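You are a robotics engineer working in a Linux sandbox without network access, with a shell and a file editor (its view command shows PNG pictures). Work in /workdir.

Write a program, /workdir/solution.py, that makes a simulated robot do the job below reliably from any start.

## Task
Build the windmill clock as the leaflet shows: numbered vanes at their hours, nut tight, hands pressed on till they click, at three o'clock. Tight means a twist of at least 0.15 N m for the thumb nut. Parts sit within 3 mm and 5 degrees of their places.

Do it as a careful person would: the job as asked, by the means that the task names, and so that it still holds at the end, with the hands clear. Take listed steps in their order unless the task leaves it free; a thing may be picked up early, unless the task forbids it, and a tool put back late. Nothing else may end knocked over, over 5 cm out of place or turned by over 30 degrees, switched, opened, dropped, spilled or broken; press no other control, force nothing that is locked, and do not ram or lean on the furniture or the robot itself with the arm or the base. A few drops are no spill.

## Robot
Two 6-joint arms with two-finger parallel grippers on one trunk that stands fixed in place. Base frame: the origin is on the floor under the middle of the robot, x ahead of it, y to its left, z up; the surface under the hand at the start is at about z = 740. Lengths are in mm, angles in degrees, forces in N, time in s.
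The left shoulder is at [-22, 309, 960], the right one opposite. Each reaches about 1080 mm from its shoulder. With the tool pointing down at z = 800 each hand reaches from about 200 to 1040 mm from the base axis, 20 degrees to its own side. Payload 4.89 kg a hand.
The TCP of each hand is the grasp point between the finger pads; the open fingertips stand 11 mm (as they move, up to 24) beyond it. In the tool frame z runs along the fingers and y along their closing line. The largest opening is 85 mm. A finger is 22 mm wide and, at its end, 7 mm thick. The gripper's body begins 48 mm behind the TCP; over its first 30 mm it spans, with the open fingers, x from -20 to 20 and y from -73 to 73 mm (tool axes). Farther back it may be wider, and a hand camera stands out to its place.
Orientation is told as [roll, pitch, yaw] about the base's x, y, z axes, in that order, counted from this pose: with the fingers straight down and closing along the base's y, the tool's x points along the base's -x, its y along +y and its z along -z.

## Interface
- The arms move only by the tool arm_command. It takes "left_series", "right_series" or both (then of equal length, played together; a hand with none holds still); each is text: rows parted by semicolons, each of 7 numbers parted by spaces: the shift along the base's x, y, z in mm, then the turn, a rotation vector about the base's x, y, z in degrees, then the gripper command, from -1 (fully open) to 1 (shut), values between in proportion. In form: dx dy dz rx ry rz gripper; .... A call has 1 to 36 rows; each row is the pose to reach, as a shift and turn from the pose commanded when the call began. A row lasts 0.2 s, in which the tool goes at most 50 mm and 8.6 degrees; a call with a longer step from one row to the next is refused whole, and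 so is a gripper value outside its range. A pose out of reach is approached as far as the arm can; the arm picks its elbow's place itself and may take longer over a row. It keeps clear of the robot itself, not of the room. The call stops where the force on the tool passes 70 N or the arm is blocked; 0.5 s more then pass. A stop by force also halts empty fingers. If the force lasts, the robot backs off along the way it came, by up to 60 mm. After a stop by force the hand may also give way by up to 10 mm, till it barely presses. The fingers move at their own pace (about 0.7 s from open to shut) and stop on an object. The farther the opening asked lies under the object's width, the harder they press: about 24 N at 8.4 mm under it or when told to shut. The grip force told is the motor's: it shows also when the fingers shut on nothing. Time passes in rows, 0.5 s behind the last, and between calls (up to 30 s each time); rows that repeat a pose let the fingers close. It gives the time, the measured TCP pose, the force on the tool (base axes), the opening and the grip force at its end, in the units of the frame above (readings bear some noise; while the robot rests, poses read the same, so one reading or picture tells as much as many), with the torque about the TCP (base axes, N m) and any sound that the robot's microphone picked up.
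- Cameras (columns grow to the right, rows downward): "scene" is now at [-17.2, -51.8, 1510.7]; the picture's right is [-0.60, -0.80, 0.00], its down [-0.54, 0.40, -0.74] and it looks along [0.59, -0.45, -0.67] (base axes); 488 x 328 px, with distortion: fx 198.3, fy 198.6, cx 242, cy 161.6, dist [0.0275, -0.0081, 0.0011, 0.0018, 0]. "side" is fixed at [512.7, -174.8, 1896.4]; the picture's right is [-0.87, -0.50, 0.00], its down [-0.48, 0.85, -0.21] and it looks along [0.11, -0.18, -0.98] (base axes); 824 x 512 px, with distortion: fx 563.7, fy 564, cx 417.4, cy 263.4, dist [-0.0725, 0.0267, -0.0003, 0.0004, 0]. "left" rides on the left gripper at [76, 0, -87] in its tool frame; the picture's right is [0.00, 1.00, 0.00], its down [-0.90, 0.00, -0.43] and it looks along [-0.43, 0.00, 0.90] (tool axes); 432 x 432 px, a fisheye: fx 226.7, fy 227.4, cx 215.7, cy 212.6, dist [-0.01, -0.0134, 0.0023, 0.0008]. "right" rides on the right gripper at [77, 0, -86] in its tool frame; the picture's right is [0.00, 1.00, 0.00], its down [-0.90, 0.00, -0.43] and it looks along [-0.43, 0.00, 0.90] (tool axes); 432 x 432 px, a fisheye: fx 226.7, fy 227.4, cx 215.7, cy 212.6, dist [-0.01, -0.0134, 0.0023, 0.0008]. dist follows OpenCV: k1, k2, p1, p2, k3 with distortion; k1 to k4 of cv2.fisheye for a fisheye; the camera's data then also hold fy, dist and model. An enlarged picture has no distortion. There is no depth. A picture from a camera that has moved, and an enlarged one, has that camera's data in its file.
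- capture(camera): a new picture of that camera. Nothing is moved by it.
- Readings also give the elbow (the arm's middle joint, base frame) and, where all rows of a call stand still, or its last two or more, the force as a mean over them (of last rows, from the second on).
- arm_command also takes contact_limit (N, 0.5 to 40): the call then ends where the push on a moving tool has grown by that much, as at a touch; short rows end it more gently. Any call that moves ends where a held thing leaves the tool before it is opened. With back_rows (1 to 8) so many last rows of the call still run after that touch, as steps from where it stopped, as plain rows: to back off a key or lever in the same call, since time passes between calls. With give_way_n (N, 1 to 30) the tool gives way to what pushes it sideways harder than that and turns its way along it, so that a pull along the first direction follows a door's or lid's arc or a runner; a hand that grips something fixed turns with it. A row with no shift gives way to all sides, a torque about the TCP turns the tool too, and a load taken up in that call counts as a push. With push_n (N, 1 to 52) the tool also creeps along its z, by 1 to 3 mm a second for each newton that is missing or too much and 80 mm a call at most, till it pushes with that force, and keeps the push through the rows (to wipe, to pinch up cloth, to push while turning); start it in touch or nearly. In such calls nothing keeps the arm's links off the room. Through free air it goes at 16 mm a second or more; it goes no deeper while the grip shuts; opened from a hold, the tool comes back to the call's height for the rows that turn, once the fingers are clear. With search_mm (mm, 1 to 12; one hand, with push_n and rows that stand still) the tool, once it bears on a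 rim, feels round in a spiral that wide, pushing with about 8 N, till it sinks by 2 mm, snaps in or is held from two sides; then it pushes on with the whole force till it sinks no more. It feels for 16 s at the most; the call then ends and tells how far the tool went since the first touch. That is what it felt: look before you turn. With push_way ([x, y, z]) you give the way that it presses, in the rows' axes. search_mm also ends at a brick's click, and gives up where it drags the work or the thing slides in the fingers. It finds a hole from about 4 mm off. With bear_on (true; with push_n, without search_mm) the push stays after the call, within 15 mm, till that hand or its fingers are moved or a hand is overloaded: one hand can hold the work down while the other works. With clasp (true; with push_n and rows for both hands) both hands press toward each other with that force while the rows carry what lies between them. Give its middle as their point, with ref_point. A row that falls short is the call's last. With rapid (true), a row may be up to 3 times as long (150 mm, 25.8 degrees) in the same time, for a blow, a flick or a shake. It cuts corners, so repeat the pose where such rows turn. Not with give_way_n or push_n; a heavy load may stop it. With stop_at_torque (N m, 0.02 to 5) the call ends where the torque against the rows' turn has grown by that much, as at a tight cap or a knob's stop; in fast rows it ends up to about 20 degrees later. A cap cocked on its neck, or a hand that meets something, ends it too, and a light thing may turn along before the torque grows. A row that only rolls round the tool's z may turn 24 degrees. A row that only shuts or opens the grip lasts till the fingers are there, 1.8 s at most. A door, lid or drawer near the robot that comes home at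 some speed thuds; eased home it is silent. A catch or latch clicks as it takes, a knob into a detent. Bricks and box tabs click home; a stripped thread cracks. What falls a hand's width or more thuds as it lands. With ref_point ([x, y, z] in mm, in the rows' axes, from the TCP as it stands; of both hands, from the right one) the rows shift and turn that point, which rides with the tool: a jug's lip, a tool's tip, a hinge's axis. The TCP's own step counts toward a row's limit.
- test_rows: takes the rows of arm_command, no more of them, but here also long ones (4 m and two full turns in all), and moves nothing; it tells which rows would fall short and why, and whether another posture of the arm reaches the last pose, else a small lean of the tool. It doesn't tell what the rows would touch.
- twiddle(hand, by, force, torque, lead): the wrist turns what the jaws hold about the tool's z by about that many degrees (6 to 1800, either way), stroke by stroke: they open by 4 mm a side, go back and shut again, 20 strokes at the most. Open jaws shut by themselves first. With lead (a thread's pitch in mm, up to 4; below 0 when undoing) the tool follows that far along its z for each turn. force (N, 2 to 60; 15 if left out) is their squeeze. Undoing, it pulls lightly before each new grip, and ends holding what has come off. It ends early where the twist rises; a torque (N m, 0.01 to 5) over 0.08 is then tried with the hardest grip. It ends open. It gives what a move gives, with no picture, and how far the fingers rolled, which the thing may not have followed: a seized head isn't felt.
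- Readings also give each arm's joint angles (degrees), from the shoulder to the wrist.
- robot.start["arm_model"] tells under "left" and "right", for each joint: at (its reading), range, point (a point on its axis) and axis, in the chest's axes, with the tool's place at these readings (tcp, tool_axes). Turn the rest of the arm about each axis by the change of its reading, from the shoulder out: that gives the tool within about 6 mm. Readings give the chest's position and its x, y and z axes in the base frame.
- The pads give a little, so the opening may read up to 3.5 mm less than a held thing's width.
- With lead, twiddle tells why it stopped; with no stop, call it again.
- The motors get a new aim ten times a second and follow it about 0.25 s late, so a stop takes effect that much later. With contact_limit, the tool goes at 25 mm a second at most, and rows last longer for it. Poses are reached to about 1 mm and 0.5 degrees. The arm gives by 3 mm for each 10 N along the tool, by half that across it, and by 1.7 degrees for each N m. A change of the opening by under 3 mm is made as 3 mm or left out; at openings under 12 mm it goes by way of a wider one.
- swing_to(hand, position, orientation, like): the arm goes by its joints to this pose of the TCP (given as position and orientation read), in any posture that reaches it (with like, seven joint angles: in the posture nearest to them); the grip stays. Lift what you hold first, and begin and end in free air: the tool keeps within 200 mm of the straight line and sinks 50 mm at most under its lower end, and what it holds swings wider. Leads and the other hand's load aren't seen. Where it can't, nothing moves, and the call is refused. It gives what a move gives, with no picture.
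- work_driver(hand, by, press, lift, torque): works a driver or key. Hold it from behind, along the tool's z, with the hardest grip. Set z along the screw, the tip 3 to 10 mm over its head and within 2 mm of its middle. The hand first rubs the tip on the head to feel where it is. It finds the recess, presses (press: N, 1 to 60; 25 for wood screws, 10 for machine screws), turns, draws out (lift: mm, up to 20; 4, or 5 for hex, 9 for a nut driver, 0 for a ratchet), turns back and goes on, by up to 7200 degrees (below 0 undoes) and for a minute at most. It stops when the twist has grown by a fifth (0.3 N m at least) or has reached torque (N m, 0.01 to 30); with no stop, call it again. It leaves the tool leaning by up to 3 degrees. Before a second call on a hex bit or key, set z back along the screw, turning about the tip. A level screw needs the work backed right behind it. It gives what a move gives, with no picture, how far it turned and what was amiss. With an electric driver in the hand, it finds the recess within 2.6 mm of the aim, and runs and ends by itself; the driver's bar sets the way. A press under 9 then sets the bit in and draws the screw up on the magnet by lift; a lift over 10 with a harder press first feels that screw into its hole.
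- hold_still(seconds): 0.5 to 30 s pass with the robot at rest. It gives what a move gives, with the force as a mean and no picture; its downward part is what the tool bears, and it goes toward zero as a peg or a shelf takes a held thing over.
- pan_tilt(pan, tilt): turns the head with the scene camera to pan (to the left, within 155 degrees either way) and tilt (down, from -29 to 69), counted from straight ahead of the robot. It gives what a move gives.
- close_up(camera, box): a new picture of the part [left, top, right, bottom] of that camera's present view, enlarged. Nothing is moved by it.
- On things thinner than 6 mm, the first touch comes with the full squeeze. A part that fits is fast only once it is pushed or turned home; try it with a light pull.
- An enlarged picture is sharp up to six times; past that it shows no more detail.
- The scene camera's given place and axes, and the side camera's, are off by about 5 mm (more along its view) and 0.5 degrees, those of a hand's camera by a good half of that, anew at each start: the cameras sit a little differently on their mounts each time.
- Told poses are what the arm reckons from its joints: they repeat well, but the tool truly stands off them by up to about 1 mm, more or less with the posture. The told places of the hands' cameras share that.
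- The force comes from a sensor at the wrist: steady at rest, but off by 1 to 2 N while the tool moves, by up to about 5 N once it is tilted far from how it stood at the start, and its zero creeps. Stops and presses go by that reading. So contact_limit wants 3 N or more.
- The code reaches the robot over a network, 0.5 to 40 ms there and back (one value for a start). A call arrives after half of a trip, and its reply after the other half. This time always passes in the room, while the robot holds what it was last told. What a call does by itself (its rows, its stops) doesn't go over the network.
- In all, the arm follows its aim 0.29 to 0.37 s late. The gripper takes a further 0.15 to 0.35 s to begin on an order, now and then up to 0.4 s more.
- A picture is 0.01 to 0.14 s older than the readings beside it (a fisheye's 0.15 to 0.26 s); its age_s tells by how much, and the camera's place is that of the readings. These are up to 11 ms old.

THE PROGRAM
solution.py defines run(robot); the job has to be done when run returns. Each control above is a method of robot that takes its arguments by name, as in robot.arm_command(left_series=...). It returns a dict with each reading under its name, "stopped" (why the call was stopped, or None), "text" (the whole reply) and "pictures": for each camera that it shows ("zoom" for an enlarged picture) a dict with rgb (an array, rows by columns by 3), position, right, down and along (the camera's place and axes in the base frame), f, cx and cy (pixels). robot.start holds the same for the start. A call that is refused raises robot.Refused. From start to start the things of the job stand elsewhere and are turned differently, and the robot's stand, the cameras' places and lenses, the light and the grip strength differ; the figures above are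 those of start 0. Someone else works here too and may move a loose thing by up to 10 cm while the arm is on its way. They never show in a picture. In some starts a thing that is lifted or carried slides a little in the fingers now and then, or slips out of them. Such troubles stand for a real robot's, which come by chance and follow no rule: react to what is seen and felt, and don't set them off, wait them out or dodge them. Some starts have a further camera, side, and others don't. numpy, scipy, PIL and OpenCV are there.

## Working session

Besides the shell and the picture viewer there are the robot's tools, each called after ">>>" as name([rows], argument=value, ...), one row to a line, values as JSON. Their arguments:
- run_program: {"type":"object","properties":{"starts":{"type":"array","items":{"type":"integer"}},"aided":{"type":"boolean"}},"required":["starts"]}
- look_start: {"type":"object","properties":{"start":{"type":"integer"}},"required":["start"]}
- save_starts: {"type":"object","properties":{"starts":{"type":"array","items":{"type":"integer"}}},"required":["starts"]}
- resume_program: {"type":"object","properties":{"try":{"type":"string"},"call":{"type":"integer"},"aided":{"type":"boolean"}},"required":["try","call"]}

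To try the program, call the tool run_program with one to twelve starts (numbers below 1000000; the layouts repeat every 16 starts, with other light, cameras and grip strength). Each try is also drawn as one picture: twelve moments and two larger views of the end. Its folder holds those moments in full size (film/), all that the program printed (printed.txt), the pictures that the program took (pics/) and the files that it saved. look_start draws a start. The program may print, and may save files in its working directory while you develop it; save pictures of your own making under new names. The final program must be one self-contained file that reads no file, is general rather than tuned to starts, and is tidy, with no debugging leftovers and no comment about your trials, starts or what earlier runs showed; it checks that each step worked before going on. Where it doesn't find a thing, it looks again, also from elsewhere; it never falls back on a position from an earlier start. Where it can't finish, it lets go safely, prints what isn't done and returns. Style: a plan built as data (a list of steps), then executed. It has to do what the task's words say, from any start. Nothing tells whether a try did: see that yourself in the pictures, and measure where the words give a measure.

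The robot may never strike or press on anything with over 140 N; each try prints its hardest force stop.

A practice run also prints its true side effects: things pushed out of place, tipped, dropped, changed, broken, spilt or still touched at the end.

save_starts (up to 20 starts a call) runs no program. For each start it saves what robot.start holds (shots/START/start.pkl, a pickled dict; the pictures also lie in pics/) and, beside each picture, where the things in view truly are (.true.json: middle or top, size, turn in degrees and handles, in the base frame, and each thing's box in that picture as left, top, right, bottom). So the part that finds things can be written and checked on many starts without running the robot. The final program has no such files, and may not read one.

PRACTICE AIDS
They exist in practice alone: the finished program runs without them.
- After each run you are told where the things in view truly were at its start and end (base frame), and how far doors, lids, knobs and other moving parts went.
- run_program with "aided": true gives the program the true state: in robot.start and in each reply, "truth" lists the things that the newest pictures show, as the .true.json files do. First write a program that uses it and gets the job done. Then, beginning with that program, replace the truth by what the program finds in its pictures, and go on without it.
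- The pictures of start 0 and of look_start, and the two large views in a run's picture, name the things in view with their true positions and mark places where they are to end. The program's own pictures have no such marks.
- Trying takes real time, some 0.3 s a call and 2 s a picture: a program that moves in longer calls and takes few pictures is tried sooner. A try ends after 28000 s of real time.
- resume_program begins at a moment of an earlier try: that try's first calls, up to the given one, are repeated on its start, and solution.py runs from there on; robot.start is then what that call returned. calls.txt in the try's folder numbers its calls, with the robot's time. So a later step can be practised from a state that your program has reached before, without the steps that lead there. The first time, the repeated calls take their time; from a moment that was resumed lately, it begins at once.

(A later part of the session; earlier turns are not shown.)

View /workdir/tmp/a.png

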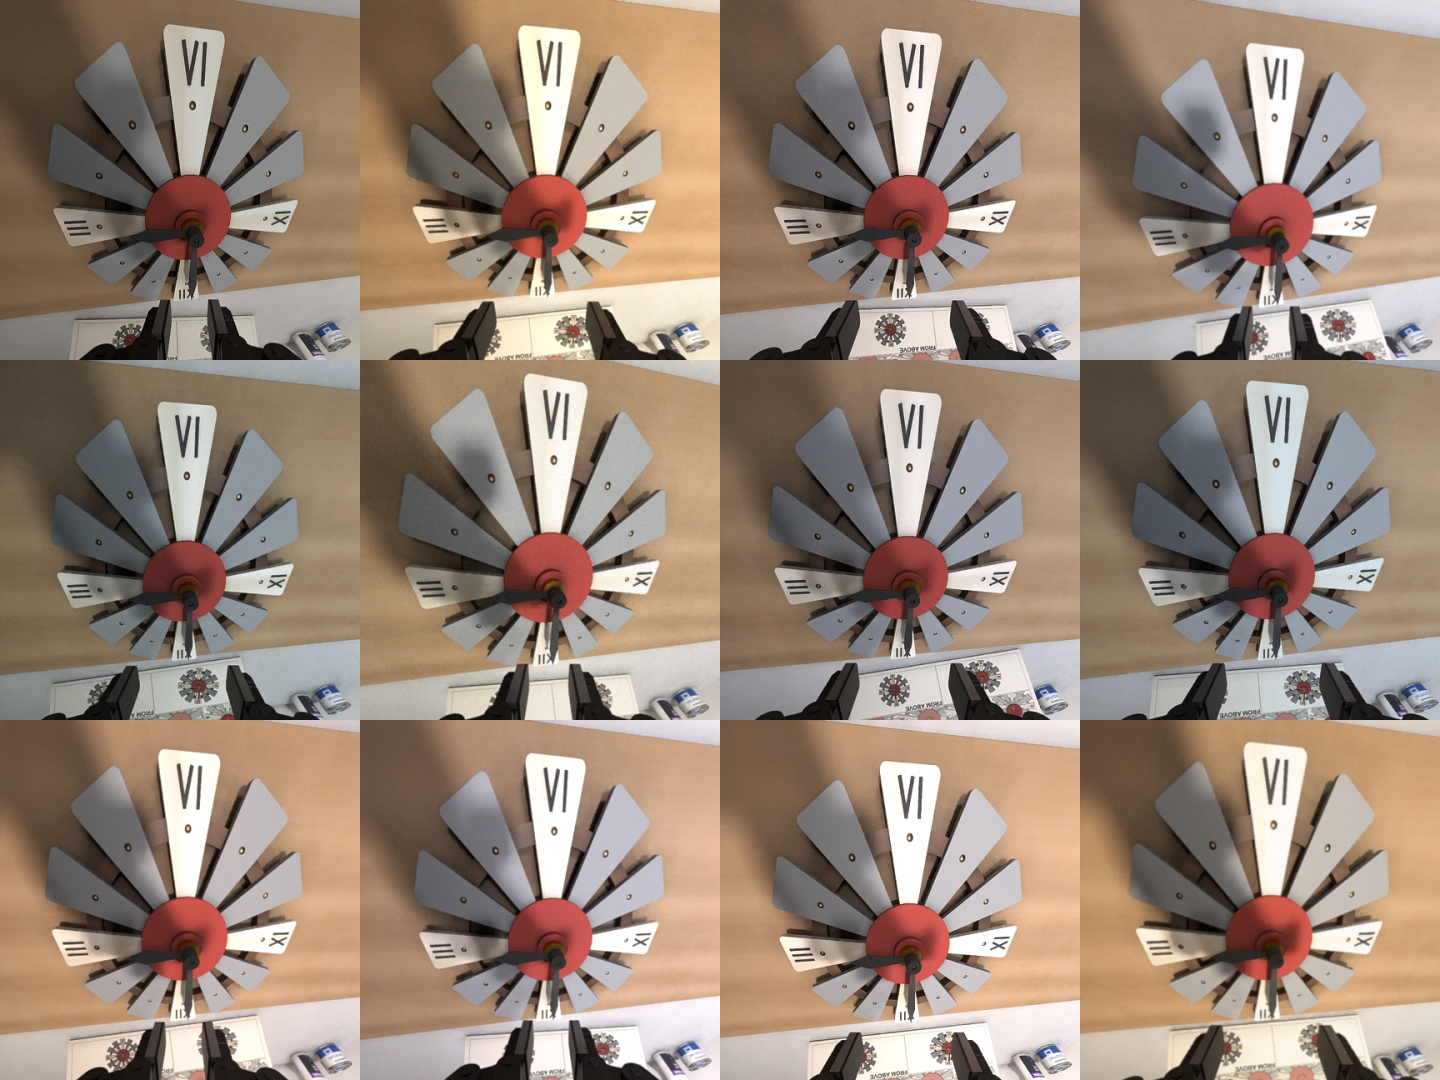

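>>> run_program(starts=[70001,70004,70013,70014,70002,70009,70010,70016,70006,70005,70011,70015])

```text
start 70001: the program ran to its end; ended at 764 s after 482 calls; force stops 0; side effects: none; picture: runs/059_start70001/film.png
truly, at the start (base frame, mm): plain vane middle [750.0, -230.0, 753.0], turned -90.0 degrees; plain vane middle [750.0, 200.0, 753.0], turned -90.0 degrees; number three vane middle [910.0, 266.0, 754.0], turned 90.0 degrees; plain vane middle [750.0, -362.0, 753.0], turned -90.0 degrees; plain vane middle [750.0, 266.0, 753.0], turned 90.0 degrees; number six vane middle [750.0, -296.0, 754.0], turned 90.0 degrees; plain vane middle [721.0, 425.0, 753.0], turned -110.0 degrees; plain vane middle [910.0, 200.0, 753.0], turned -90.0 degrees; number nine vane middle [750.0, 332.0, 754.0], turned -90.0 degrees; plain vane middle [910.0, 332.0, 753.0], turned -90.0 degrees; plain vane middle [888.0, 433.0, 753.0], turned 113.0 degrees; hub cover middle [939.0, -259.0, 757.0], turned 12.0 degrees; thumb nut middle [783.0, -476.0, 750.0], turned -110.0 degrees; hour hand middle [888.0, -365.0, 754.0], turned 0.0 degrees; minute hand middle [905.0, -420.0, 754.0], turned -90.0 degrees; clock frame middle [852.0, -15.0, 787.0], turned -90.0 degrees
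truly, at the end (base frame, mm): plain vane middle [915.0, -63.0, 773.0], turned -120.0 degrees; plain vane middle [789.0, -96.0, 773.0], turned 150.0 degrees; number three vane middle [835.0, -109.0, 774.0], turned 180.0 degrees; plain vane middle [882.0, -97.0, 773.0], turned -150.0 degrees; plain vane middle [755.0, 29.0, 773.0], turned 60.0 degrees; number six vane middle [743.0, -16.0, 774.0], turned 90.0 degrees; plain vane middle [915.0, 29.0, 773.0], turned -60.0 degrees; plain vane middle [756.0, -62.0, 773.0], turned 120.0 degrees; number nine vane middle [835.0, 75.0, 774.0], turned 0.0 degrees; plain vane middle [789.0, 63.0, 773.0], turned 31.0 degrees; plain vane middle [882.0, 63.0, 773.0], turned -30.0 degrees; hub cover middle [836.0, -17.0, 786.0], turned 23.0 degrees; thumb nut middle [835.0, -17.0, 799.0], turned 4.0 degrees; hour hand middle [835.0, -49.0, 811.0], turned -90.0 degrees; minute hand middle [885.0, -17.0, 822.0], turned -90.0 degrees
The nut is tight: it bore 0.29 N m.
The clock is built.

start 70004: the program ran to its end; ended at 796 s after 484 calls; force stops 0; side effects: none; picture: runs/059_start70004/film.png
truly, at the start (base frame, mm): plain vane middle [700.0, -180.0, 753.0], turned -90.0 degrees; plain vane middle [700.0, 250.0, 753.0], turned -90.0 degrees; number three vane middle [860.0, 316.0, 754.0], turned 90.0 degrees; plain vane middle [700.0, -312.0, 753.0], turned -90.0 degrees; plain vane middle [700.0, 316.0, 753.0], turned 90.0 degrees; number six vane middle [700.0, -246.0, 754.0], turned 90.0 degrees; plain vane middle [687.0, 469.0, 753.0], turned 116.0 degrees; plain vane middle [860.0, 250.0, 753.0], turned -90.0 degrees; number nine vane middle [700.0, 382.0, 754.0], turned -90.0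 degrees; plain vane middle [860.0, 382.0, 753.0], turned -90.0 degrees; plain vane middle [847.0, 493.0, 753.0], turned -144.0 degrees; hub cover middle [860.0, -208.0, 757.0], turned 0.0 degrees; thumb nut middle [746.0, -422.0, 751.0], turned -56.0 degrees; hour hand middle [838.0, -315.0, 754.0], turned 0.0 degrees; minute hand middle [855.0, -370.0, 754.0], turned -90.0 degrees; clock frame middle [802.0, 35.0, 787.0], turned -90.0 degrees
truly, at the end (base frame, mm): plain vane middle [866.0, -10.0, 773.0], turned -120.0 degrees; plain vane middle [739.0, -44.0, 773.0], turned 150.0 degrees; number three vane middle [785.0, -56.0, 774.0], turned 180.0 degrees; plain vane middle [865.0, 82.0, 773.0], turned -60.0 degrees; plain vane middle [706.0, -10.0, 773.0], turned 120.0 degrees; number six vane middle [693.0, 37.0, 774.0], turned 90.0 degrees; plain vane middle [706.0, 83.0, 773.0], turned 60.0 degrees; plain vane middle [832.0, -44.0, 773.0], turned -150.0 degrees; number nine vane middle [786.0, 128.0, 774.0], turned 0.0 degrees; plain vane middle [740.0, 116.0, 773.0], turned 30.0 degrees; plain vane middle [832.0, 116.0, 773.0], turned -30.0 degrees; hub cover middle [786.0, 36.0, 786.0], turned 24.0 degrees; thumb nut middle [786.0, 36.0, 799.0], turned 69.0 degrees; hour hand middle [786.0, 3.0, 811.0], turned -90.0 degrees; minute hand middle [835.0, 36.0, 822.0], turned -90.0 degrees
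The nut is tight: it bore 0.25 N m.
The clock is built.

start 70013: the program ran to its end; ended at 871 s after 528 calls; force stops 0; side effects: none; picture: runs/059_start70013/film.png
truly, at the start (base frame, mm): plain vane middle [800.0, -180.0, 753.0], turned -90.0 degrees; plain vane middle [800.0, 250.0, 753.0], turned -90.0 degrees; number three vane middle [960.0, 316.0, 754.0], turned 90.0 degrees; plain vane middle [800.0, -312.0, 753.0], turned -90.0 degrees; plain vane middle [800.0, 316.0, 753.0], turned 90.0 degrees; number six vane middle [800.0, -246.0, 754.0], turned 90.0 degrees; plain vane middle [786.0, 482.0, 753.0], turned -87.0 degrees; plain vane middle [960.0, 250.0, 753.0], turned -90.0 degrees; number nine vane middle [800.0, 382.0, 754.0], turned -90.0 degrees; plain vane middle [960.0, 382.0, 753.0], turned -90.0 degrees; plain vane middle [960.0, 448.0, 753.0], turned 90.0 degrees; hub cover middle [959.0, -215.0, 757.0], turned -89.0 degrees; thumb nut middle [812.0, -401.0, 754.0], turned 47.0 degrees; hour hand middle [938.0, -315.0, 754.0], turned 0.0 degrees; minute hand middle [965.0, -434.0, 754.0], turned 151.0 degrees
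truly, at the end (base frame, mm): plain vane middle [930.0, -45.0, 773.0], turned -150.0 degrees; plain vane middle [964.0, -12.0, 773.0], turned -120.0 degrees; number three vane middle [884.0, -57.0, 774.0], turned 180.0 degrees; plain vane middle [838.0, -45.0, 773.0], turned 150.0 degrees; plain vane middle [804.0, -11.0, 773.0], turned 120.0 degrees; number six vane middle [793.0, 36.0, 774.0], turned 90.0 degrees; plain vane middle [839.0, 115.0, 773.0], turned 30.0 degrees; plain vane middle [931.0, 115.0, 773.0], turned -30.0 degrees; number nine vane middle [885.0, 127.0, 774.0], turned 0.0 degrees; plain vane middle [965.0, 80.0, 773.0], turned -60.0 degrees; plain vane middle [805.0, 81.0, 773.0], turned 60.0 degrees; hub cover middle [885.0, 35.0, 786.0], turned -65.0 degrees; thumb nut middle [885.0, 35.0, 799.0], turned 39.0 degrees; hour hand middle [884.0, 2.0, 811.0], turned -90.0 degrees; minute hand middle [934.0, 35.0, 822.0], turned -90.0 degrees; door middle [100.0, -622.0, 999.0], turned to 0.0 degrees (shut 0.0, open 100.0)
truly, parts that move: door turns from 0 (shut) to 100 (open) degrees: 0 at the start, 0 to 0 on the way, 0 at the end
set vane (VI at 6): the VI slipped out of the fingers
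set cover (cover at 12): the fingers did not get hold of the cover
The nut is tight: it bore 0.26 N m.
press hand (minute hand at 12): the minute hand slipped out of the fingers
The clock is built.

start 70014: the program ran to its end; ended at 748 s after 458 calls; force stops 0; side effects: none; picture: runs/059_start70014/film.png
truly, at the start (base frame, mm): plain vane middle [800.0, -230.0, 753.0], turned -90.0 degrees; plain vane middle [800.0, 200.0, 753.0], turned -90.0 degrees; number three vane middle [960.0, 266.0, 754.0], turned 90.0 degrees; plain vane middle [800.0, -362.0, 753.0], turned -90.0 degrees; plain vane middle [800.0, 266.0, 753.0], turned 90.0 degrees; number six vane middle [800.0, -296.0, 754.0], turned 90.0 degrees; plain vane middle [788.0, 443.0, 752.0], turned 122.0 degrees; plain vane middle [960.0, 200.0, 753.0], turned -90.0 degrees; number nine vane middle [800.0, 332.0, 754.0], turned -90.0 degrees; plain vane middle [960.0, 332.0, 753.0], turned -90.0 degrees; plain vane middle [959.0, 438.0, 753.0], turned 105.0 degrees; hub cover middle [970.0, -265.0, 757.0], turned -90.0 degrees; thumb nut middle [789.0, -451.0, 754.0], turned -30.0 degrees; hour hand middle [938.0, -365.0, 754.0], turned 0.0 degrees; minute hand middle [884.0, -417.0, 754.0], turned 94.0 degrees; clock frame middle [902.0, -15.0, 787.0], turned -90.0 degrees
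truly, at the end (base frame, mm): plain vane middle [964.0, -62.0, 773.0], turned -121.0 degrees; plain vane middle [837.0, -94.0, 773.0], turned 150.0 degrees; number three vane middle [883.0, -106.0, 774.0], turned 179.0 degrees; plain vane middle [929.0, -95.0, 773.0], turned -151.0 degrees; plain vane middle [804.0, -60.0, 773.0], turned 120.0 degrees; number six vane middle [792.0, -14.0, 774.0], turned 90.0 degrees; plain vane middle [964.0, 31.0, 773.0], turned -60.0 degrees; plain vane middle [838.0, 65.0, 773.0], turned 30.0 degrees; number nine vane middle [885.0, 78.0, 774.0], turned 0.0 degrees; plain vane middle [931.0, 64.0, 773.0], turned -30.0 degrees; plain vane middle [804.0, 32.0, 773.0], turned 60.0 degrees; hub cover middle [884.0, -14.0, 786.0], turned -66.0 degrees; thumb nut middle [884.0, -15.0, 799.0], turned -53.0 degrees; hour hand middle [884.0, -47.0, 811.0], turned -90.0 degrees; minute hand middle [934.0, -15.0, 822.0], turned -90.0 degrees
The nut is tight: it bore 0.29 N m.
The clock is built.

start 70002: the program ran to its end; ended at 747 s after 470 calls; force stops 0; side effects: none; picture: runs/059_start70002/film.png
truly, at the start (base frame, mm): plain vane middle [700.0, -180.0, 753.0], turned -90.0 degrees; plain vane middle [700.0, 250.0, 753.0], turned -90.0 degrees; number three vane middle [860.0, 316.0, 754.0], turned 90.0 degrees; plain vane middle [700.0, -312.0, 753.0], turned -90.0 degrees; plain vane middle [700.0, 316.0, 753.0], turned 90.0 degrees; number six vane middle [700.0, -246.0, 754.0], turned 90.0 degrees; plain vane middle [700.0, 448.0, 753.0], turned 90.0 degrees; plain vane middle [860.0, 250.0, 753.0], turned -90.0 degrees; number nine vane middle [700.0, 382.0, 754.0], turned -90.0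 degrees; plain vane middle [860.0, 382.0, 753.0], turned -90.0 degrees; plain vane middle [970.0, 510.0, 748.0], turned -159.0 degrees; hub cover middle [844.0, -214.0, 757.0], turned -179.0 degrees; thumb nut middle [699.0, -411.0, 754.0], turned 28.0 degrees; hour hand middle [838.0, -315.0, 754.0], turned 0.0 degrees; minute hand middle [894.0, -428.0, 745.0], turned -95.0 degrees; clock frame middle [802.0, 35.0, 787.0], turned -90.0 degrees
truly, at the end (base frame, mm): plain vane middle [831.0, -44.0, 773.0], turned -151.0 degrees; plain vane middle [865.0, -11.0, 773.0], turned -121.0 degrees; number three vane middle [785.0, -55.0, 774.0], turned 179.0 degrees; plain vane middle [833.0, 115.0, 773.0], turned -31.0 degrees; plain vane middle [706.0, -9.0, 773.0], turned 119.0 degrees; number six vane middle [694.0, 37.0, 774.0], turned 89.0 degrees; plain vane middle [707.0, 83.0, 773.0], turned 59.0 degrees; plain vane middle [739.0, -43.0, 773.0], turned 149.0 degrees; number nine vane middle [788.0, 128.0, 774.0], turned 0.0 degrees; plain vane middle [741.0, 117.0, 773.0], turned 29.0 degrees; plain vane middle [867.0, 81.0, 773.0], turned -61.0 degrees; hub cover middle [786.0, 37.0, 786.0], turned -156.0 degrees; thumb nut middle [786.0, 36.0, 799.0], turned 6.0 degrees; hour hand middle [786.0, 4.0, 811.0], turned -90.0 degrees; minute hand middle [836.0, 36.0, 822.0], turned -90.0 degrees
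set vane (plain at 1): the fingers did not get hold of the plain
The nut is tight: it bore 0.27 N m.
The clock is built.

start 70009: the program ran to its end; ended at 784 s after 478 calls; force stops 0; side effects: none; picture: runs/059_start70009/film.png
truly, at the start (base frame, mm): plain vane middle [750.0, -180.0, 753.0], turned -90.0 degrees; plain vane middle [750.0, 250.0, 753.0], turned -90.0 degrees; number three vane middle [910.0, 316.0, 754.0], turned 90.0 degrees; plain vane middle [750.0, -312.0, 753.0], turned -90.0 degrees; plain vane middle [750.0, 316.0, 753.0], turned 90.0 degrees; number six vane middle [750.0, -246.0, 754.0], turned 90.0 degrees; plain vane middle [745.0, 487.0, 753.0], turned -128.0 degrees; plain vane middle [910.0, 250.0, 753.0], turned -90.0 degrees; number nine vane middle [750.0, 382.0, 754.0], turned -90.0 degrees; plain vane middle [910.0, 382.0, 753.0], turned -90.0 degrees; plain vane middle [952.0, 480.0, 753.0], turned 135.0 degrees; hub cover middle [949.0, -206.0, 757.0], turned -2.0 degrees; thumb nut middle [794.0, -380.0, 754.0], turned 117.0 degrees; hour hand middle [914.0, -314.0, 754.0], turned 22.0 degrees; minute hand middle [851.0, -465.0, 750.0], turned 170.0 degrees; clock frame middle [852.0, 35.0, 787.0], turned -90.0 degrees
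truly, at the end (base frame, mm): plain vane middle [916.0, -12.0, 773.0], turned -120.0 degrees; plain vane middle [881.0, -45.0, 773.0], turned -150.0 degrees; number three vane middle [835.0, -57.0, 774.0], turned 179.0 degrees; plain vane middle [917.0, 80.0, 773.0], turned -60.0 degrees; plain vane middle [756.0, -11.0, 773.0], turned 119.0 degrees; number six vane middle [745.0, 35.0, 774.0], turned 89.0 degrees; plain vane middle [883.0, 114.0, 773.0], turned -30.0 degrees; plain vane middle [789.0, -45.0, 773.0], turned 149.0 degrees; number nine vane middle [837.0, 126.0, 774.0], turned 0.0 degrees; plain vane middle [791.0, 115.0, 773.0], turned 30.0 degrees; plain vane middle [757.0, 81.0, 773.0], turned 59.0 degrees; hub cover middle [837.0, 34.0, 786.0], turned -8.0 degrees; thumb nut middle [836.0, 34.0, 799.0], turned 99.0 degrees; hour hand middle [836.0, 2.0, 811.0], turned -90.0 degrees; minute hand middle [886.0, 34.0, 822.0], turned -90.0 degrees
The nut is tight: it bore 0.28 N m.
The clock is built.

start 70010: the program ran to its end; ended at 759 s after 471 calls; force stops 0; side effects: none; picture: runs/059_start70010/film.png
truly, at the start (base frame, mm): plain vane middle [439.0, -551.0, 753.0], turned -135.0 degrees; plain vane middle [743.0, -247.0, 753.0], turned -135.0 degrees; number three vane middle [902.0, -314.0, 754.0], turned 45.0 degrees; plain vane middle [345.0, -645.0, 753.0], turned -135.0 degrees; plain vane middle [789.0, -201.0, 753.0], turned 45.0 degrees; number six vane middle [392.0, -598.0, 754.0], turned 45.0 degrees; plain vane middle [895.0, -58.0, 752.0], turned 64.0 degrees; plain vane middle [856.0, -360.0, 753.0], turned -135.0 degrees; number nine vane middle [836.0, -154.0, 754.0], turned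 -135.0 degrees; plain vane middle [949.0, -267.0, 753.0], turned -135.0 degrees; plain vane middle [974.0, -144.0, 753.0], turned -40.0 degrees; hub cover middle [534.0, -696.0, 757.0], turned -135.0 degrees; thumb nut middle [251.0, -702.0, 752.0], turned -14.0 degrees; hour hand middle [440.0, -744.0, 754.0], turned -45.0 degrees; minute hand middle [415.0, -781.0, 754.0], turned 45.0 degrees; clock frame middle [663.0, -471.0, 787.0], turned -135.0 degrees
truly, at the end (base frame, mm): plain vane middle [675.0, -549.0, 773.0], turned -165.0 degrees; plain vane middle [562.0, -484.0, 773.0], turned 104.0 degrees; number three vane middle [586.0, -525.0, 774.0], turned 134.0 degrees; plain vane middle [675.0, -371.0, 773.0], turned -15.0 degrees; plain vane middle [562.0, -436.0, 773.0], turned 75.0 degrees; number six vane middle [586.0, -395.0, 774.0], turned 45.0 degrees; plain vane middle [740.0, -436.0, 773.0], turned -76.0 degrees; plain vane middle [627.0, -549.0, 773.0], turned 165.0 degrees; number nine vane middle [716.0, -395.0, 774.0], turned -45.0 degrees; plain vane middle [627.0, -371.0, 773.0], turned 15.0 degrees; plain vane middle [740.0, -484.0, 773.0], turned -105.0 degrees; hub cover middle [651.0, -460.0, 786.0], turned -135.0 degrees; thumb nut middle [651.0, -460.0, 799.0], turned 24.0 degrees; hour hand middle [628.0, -483.0, 811.0], turned -136.0 degrees; minute hand middle [686.0, -495.0, 822.0], turned -135.0 degrees; clock frame middle [663.0, -472.0, 787.0], turned -135.0 degrees
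The nut is tight: it bore 0.26 N m.
press hand (hour hand at 3): the hour hand slipped out of the fingers
The clock is built.

start 70016: the program ran to its end; ended at 792 s after 495 calls; force stops 0; side effects: none; picture: runs/059_start70016/film.png
truly, at the start (base frame, mm): plain vane middle [439.0, -551.0, 753.0], turned -135.0 degrees; plain vane middle [743.0, -247.0, 753.0], turned -135.0 degrees; number three vane middle [902.0, -314.0, 754.0], turned 45.0 degrees; plain vane middle [345.0, -645.0, 753.0], turned -135.0 degrees; plain vane middle [789.0, -201.0, 753.0], turned 45.0 degrees; number six vane middle [392.0, -598.0, 754.0], turned 45.0 degrees; plain vane middle [934.0, -92.0, 753.0], turned 149.0 degrees; plain vane middle [856.0, -360.0, 753.0], turned -135.0 degrees; number nine vane middle [836.0, -154.0, 754.0], turned -135.0 degrees; plain vane middle [949.0, -267.0, 753.0], turned -135.0 degrees; plain vane middle [1027.0, -177.0, 749.0], turned -135.0 degrees; hub cover middle [562.0, -712.0, 757.0], turned 20.0 degrees; thumb nut middle [311.0, -713.0, 754.0], turned 162.0 degrees; hour hand middle [440.0, -744.0, 754.0], turned -45.0 degrees; minute hand middle [351.0, -794.0, 754.0], turned 93.0 degrees
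truly, at the end (base frame, mm): plain vane middle [673.0, -550.0, 773.0], turned -165.0 degrees; plain vane middle [560.0, -485.0, 773.0], turned 105.0 degrees; number three vane middle [584.0, -526.0, 774.0], turned 134.0 degrees; plain vane middle [674.0, -372.0, 773.0], turned -16.0 degrees; plain vane middle [561.0, -437.0, 773.0], turned 75.0 degrees; number six vane middle [585.0, -395.0, 774.0], turned 45.0 degrees; plain vane middle [739.0, -437.0, 773.0], turned -75.0 degrees; plain vane middle [626.0, -550.0, 773.0], turned 165.0 degrees; number nine vane middle [715.0, -396.0, 774.0], turned -45.0 degrees; plain vane middle [626.0, -372.0, 773.0], turned 15.0 degrees; plain vane middle [739.0, -485.0, 773.0], turned -105.0 degrees; hub cover middle [650.0, -461.0, 786.0], turned 15.0 degrees; thumb nut middle [650.0, -461.0, 799.0], turned 144.0 degrees; hour hand middle [627.0, -484.0, 811.0], turned -135.0 degrees; minute hand middle [685.0, -496.0, 822.0], turned -135.0 degrees; clock frame middle [662.0, -473.0, 787.0], turned -135.0 degrees
The nut is tight: it bore 0.25 N m.
The clock is built.

start 70006: the program ran to its end; ended at 738 s after 478 calls; force stops 0; side effects: none; picture: runs/059_start70006/film.png
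truly, at the start (base frame, mm): plain vane middle [704.0, -195.0, 753.0], turned -91.0 degrees; plain vane middle [750.0, 200.0, 753.0], turned -90.0 degrees; number three vane middle [910.0, 266.0, 754.0], turned 90.0 degrees; plain vane middle [750.0, -362.0, 753.0], turned -90.0 degrees; plain vane middle [750.0, 266.0, 753.0], turned 90.0 degrees; number six vane middle [750.0, -296.0, 754.0], turned 90.0 degrees; plain vane middle [757.0, 455.0, 751.0], turned -151.0 degrees; plain vane middle [910.0, 200.0, 753.0], turned -90.0 degrees; number nine vane middle [750.0, 332.0, 754.0], turned -90.0 degrees; plain vane middle [910.0, 332.0, 753.0], turned -90.0 degrees; plain vane middle [995.0, 450.0, 751.0], turned -123.0 degrees; hub cover middle [920.0, -265.0, 757.0], turned -90.0 degrees; thumb nut middle [769.0, -446.0, 754.0], turned 103.0 degrees; hour hand middle [888.0, -365.0, 754.0], turned 0.0 degrees; minute hand middle [901.0, -473.0, 745.0], turned -88.0 degrees; clock frame middle [852.0, -15.0, 787.0], turned -90.0 degrees
truly, at the end (base frame, mm): plain vane middle [915.0, -61.0, 773.0], turned -119.0 degrees; plain vane middle [789.0, -95.0, 773.0], turned 151.0 degrees; number three vane middle [836.0, -107.0, 774.0], turned -180.0 degrees; plain vane middle [882.0, -95.0, 773.0], turned -149.0 degrees; plain vane middle [755.0, -61.0, 773.0], turned 120.0 degrees; number six vane middle [743.0, -15.0, 774.0], turned 90.0 degrees; plain vane middle [755.0, 31.0, 773.0], turned 60.0 degrees; plain vane middle [881.0, 65.0, 773.0], turned -29.0 degrees; number nine vane middle [835.0, 78.0, 774.0], turned 0.0 degrees; plain vane middle [789.0, 65.0, 773.0], turned 30.0 degrees; plain vane middle [915.0, 31.0, 773.0], turned -60.0 degrees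; hub cover middle [835.0, -15.0, 786.0], turned -85.0 degrees; thumb nut middle [835.0, -15.0, 799.0], turned 68.0 degrees; hour hand middle [835.0, -47.0, 811.0], turned -89.0 degrees; minute hand middle [885.0, -15.0, 822.0], turned -90.0 degrees
The nut is tight: it bore 0.28 N m.
The clock is built.

start 70005: the program ran to its end; ended at 856 s after 505 calls; force stops 0; side effects: none; picture: runs/059_start70005/film.png
truly, at the start (base frame, mm): plain vane middle [750.0, -180.0, 753.0], turned -90.0 degrees; plain vane middle [750.0, 250.0, 753.0], turned -90.0 degrees; number three vane middle [910.0, 316.0, 754.0], turned 90.0 degrees; plain vane middle [750.0, -312.0, 753.0], turned -90.0 degrees; plain vane middle [750.0, 316.0, 753.0], turned 90.0 degrees; number six vane middle [750.0, -246.0, 754.0], turned 90.0 degrees; plain vane middle [689.0, 483.0, 754.0], turned -6.0 degrees; plain vane middle [910.0, 250.0, 753.0], turned -90.0 degrees; number nine vane middle [750.0, 382.0, 754.0], turned -90.0 degrees; plain vane middle [910.0, 382.0, 753.0], turned -90.0 degrees; plain vane middle [910.0, 448.0, 753.0], turned 90.0 degrees; hub cover middle [920.0, -215.0, 757.0], turned -90.0 degrees; thumb nut middle [726.0, -386.0, 754.0], turned -176.0 degrees; hour hand middle [888.0, -315.0, 754.0], turned 0.0 degrees; minute hand middle [834.0, -452.0, 745.0], turned 108.0 degrees; clock frame middle [852.0, 35.0, 787.0], turned -90.0 degrees
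truly, at the end (base frame, mm): plain vane middle [912.0, -12.0, 773.0], turned -120.0 degrees; plain vane middle [879.0, -45.0, 773.0], turned -150.0 degrees; number three vane middle [832.0, -57.0, 774.0], turned -180.0 degrees; plain vane middle [913.0, 80.0, 773.0], turned -61.0 degrees; plain vane middle [753.0, -11.0, 773.0], turned 120.0 degrees; number six vane middle [740.0, 36.0, 774.0], turned 90.0 degrees; plain vane middle [880.0, 115.0, 773.0], turned -31.0 degrees; plain vane middle [786.0, -45.0, 773.0], turned 150.0 degrees; number nine vane middle [834.0, 127.0, 774.0], turned -1.0 degrees; plain vane middle [787.0, 115.0, 773.0], turned 29.0 degrees; plain vane middle [753.0, 82.0, 773.0], turned 59.0 degrees; hub cover middle [833.0, 35.0, 786.0], turned -66.0 degrees; thumb nut middle [833.0, 35.0, 799.0], turned 160.0 degrees; hour hand middle [833.0, 3.0, 811.0], turned -89.0 degrees; minute hand middle [882.0, 36.0, 822.0], turned -90.0 degrees
The nut is tight: it bore 0.27 N m.
The clock is built.

start 70011: the program ran to its end; ended at 723 s after 460 calls; force stops 0; side effects: none; picture: runs/059_start70011/film.png
truly, at the start (base frame, mm): plain vane middle [700.0, -230.0, 753.0], turned -90.0 degrees; plain vane middle [700.0, 200.0, 753.0], turned -90.0 degrees; number three vane middle [860.0, 266.0, 754.0], turned 90.0 degrees; plain vane middle [700.0, -362.0, 753.0], turned -90.0 degrees; plain vane middle [700.0, 266.0, 753.0], turned 90.0 degrees; number six vane middle [700.0, -296.0, 754.0], turned 90.0 degrees; plain vane middle [680.0, 442.0, 752.0], turned 91.0 degrees; plain vane middle [860.0, 200.0, 753.0], turned -90.0 degrees; number nine vane middle [700.0, 332.0, 754.0], turned -90.0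 degrees; plain vane middle [860.0, 332.0, 753.0], turned -90.0 degrees; plain vane middle [952.0, 410.0, 753.0], turned 84.0 degrees; hub cover middle [870.0, -265.0, 757.0], turned -90.0 degrees; thumb nut middle [714.0, -457.0, 754.0], turned 116.0 degrees; hour hand middle [838.0, -365.0, 754.0], turned 0.0 degrees; minute hand middle [849.0, -492.0, 745.0], turned -99.0 degrees; clock frame middle [802.0, -15.0, 787.0], turned -90.0 degrees
truly, at the end (base frame, mm): plain vane middle [867.0, -58.0, 773.0], turned -120.0 degrees; plain vane middle [834.0, -92.0, 773.0], turned -149.0 degrees; number three vane middle [789.0, -105.0, 774.0], turned -180.0 degrees; plain vane middle [743.0, -93.0, 773.0], turned 151.0 degrees; plain vane middle [708.0, -60.0, 773.0], turned 121.0 degrees; number six vane middle [696.0, -14.0, 774.0], turned 90.0 degrees; plain vane middle [867.0, 34.0, 773.0], turned -59.0 degrees; plain vane middle [741.0, 66.0, 773.0], turned 31.0 degrees; number nine vane middle [787.0, 79.0, 774.0], turned 1.0 degrees; plain vane middle [833.0, 67.0, 773.0], turned -29.0 degrees; plain vane middle [707.0, 31.0, 773.0], turned 61.0 degrees; hub cover middle [788.0, -13.0, 786.0], turned -80.0 degrees; thumb nut middle [788.0, -13.0, 799.0], turned 99.0 degrees; hour hand middle [788.0, -46.0, 811.0], turned -89.0 degrees; minute hand middle [837.0, -13.0, 822.0], turned -89.0 degrees
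The nut is tight: it bore 0.27 N m.
press hand (minute hand at 12): the minute hand slipped out of the fingers
The clock is built.

start 70015: the program ran to its end; ended at 860 s after 528 calls; force stops 0; side effects: none; picture: runs/059_start70015/film.png
truly, at the start (base frame, mm): plain vane middle [750.0, -230.0, 753.0], turned -90.0 degrees; plain vane middle [750.0, 200.0, 753.0], turned -90.0 degrees; number three vane middle [910.0, 266.0, 754.0], turned 90.0 degrees; plain vane middle [750.0, -362.0, 753.0], turned -90.0 degrees; plain vane middle [750.0, 266.0, 753.0], turned 90.0 degrees; number six vane middle [750.0, -296.0, 754.0], turned 90.0 degrees; plain vane middle [724.0, 434.0, 753.0], turned -137.0 degrees; plain vane middle [910.0, 200.0, 753.0], turned -90.0 degrees; number nine vane middle [750.0, 332.0, 754.0], turned -90.0 degrees; plain vane middle [910.0, 332.0, 753.0], turned -90.0 degrees; plain vane middle [957.0, 457.0, 751.0], turned -133.0 degrees; hub cover middle [920.0, -265.0, 757.0], turned -90.0 degrees; thumb nut middle [800.0, -463.0, 754.0], turned 1.0 degrees; hour hand middle [888.0, -365.0, 754.0], turned 0.0 degrees; minute hand middle [925.0, -446.0, 754.0], turned 113.0 degrees; clock frame middle [852.0, -15.0, 787.0], turned -90.0 degrees
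truly, at the end (base frame, mm): plain vane middle [914.0, -61.0, 773.0], turned -120.0 degrees; plain vane middle [788.0, -95.0, 773.0], turned 150.0 degrees; number three vane middle [834.0, -107.0, 774.0], turned -180.0 degrees; plain vane middle [880.0, -95.0, 773.0], turned -150.0 degrees; plain vane middle [914.0, 31.0, 773.0], turned -60.0 degrees; number six vane middle [742.0, -15.0, 774.0], turned 90.0 degrees; plain vane middle [754.0, 30.0, 773.0], turned 60.0 degrees; plain vane middle [754.0, -61.0, 773.0], turned 120.0 degrees; number nine vane middle [834.0, 77.0, 774.0], turned 0.0 degrees; plain vane middle [788.0, 64.0, 773.0], turned 31.0 degrees; plain vane middle [880.0, 65.0, 773.0], turned -30.0 degrees; hub cover middle [834.0, -16.0, 786.0], turned -75.0 degrees; thumb nut middle [834.0, -15.0, 799.0], turned -18.0 degrees; hour hand middle [834.0, -48.0, 811.0], turned -90.0 degrees; minute hand middle [884.0, -15.0, 822.0], turned -90.0 degrees
set vane (IX at 9): the IX slipped out of the fingers
set vane (plain at 2): the plain slipped out of the fingers
The nut is tight: it bore 0.26 N m.
press hand (hour hand at 3): the hour hand slipped out of the fingers
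The clock is built.
```

```bash
cd /workdir && cmp solution.py runs/059_start70015/solution.py && cmp solution.py runs/058_start418/solution.py && echo same-file
echo slips $(cat runs/05[89]_*/printed.txt | grep -c "slipped out") in $(grep -l "slipped out" runs/05[89]_*/printed.txt | wc -l) tries
echo missed $(cat runs/05[89]_*/printed.txt | grep -c "did not get hold") in $(grep -l "did not get hold" runs/05[89]_*/printed.txt | wc -l) tries
echo either $(grep -l "did not get hold\|slipped out" runs/05[89]_*/printed.txt | wc -l)
cat runs/05[89]_*/printed.txt | grep -v "slipped out\|did not get hold" | sort | uniq -c
grep -il "thud" runs/05[89]_*/calls.txt | wc -l; head -3 runs/059_start70015/calls.txt | cut -c1-200
```

```text
same-file
slips 17 in 9 tries
missed 5 in 5 tries
either 11
     24 The clock is built.
      1 The nut is tight: it bore 0.24 N m.
      3 The nut is tight: it bore 0.25 N m.
      7 The nut is tight: it bore 0.26 N m.
      5 The nut is tight: it bore 0.27 N m.
      4 The nut is tight: it bore 0.28 N m.
      3 The nut is tight: it bore 0.29 N m.
      1 The nut is tight: it bore 0.33 N m.
0
1 0.0 s close_up
2 0.2 s close_up
3 2.8 s arm_command
```

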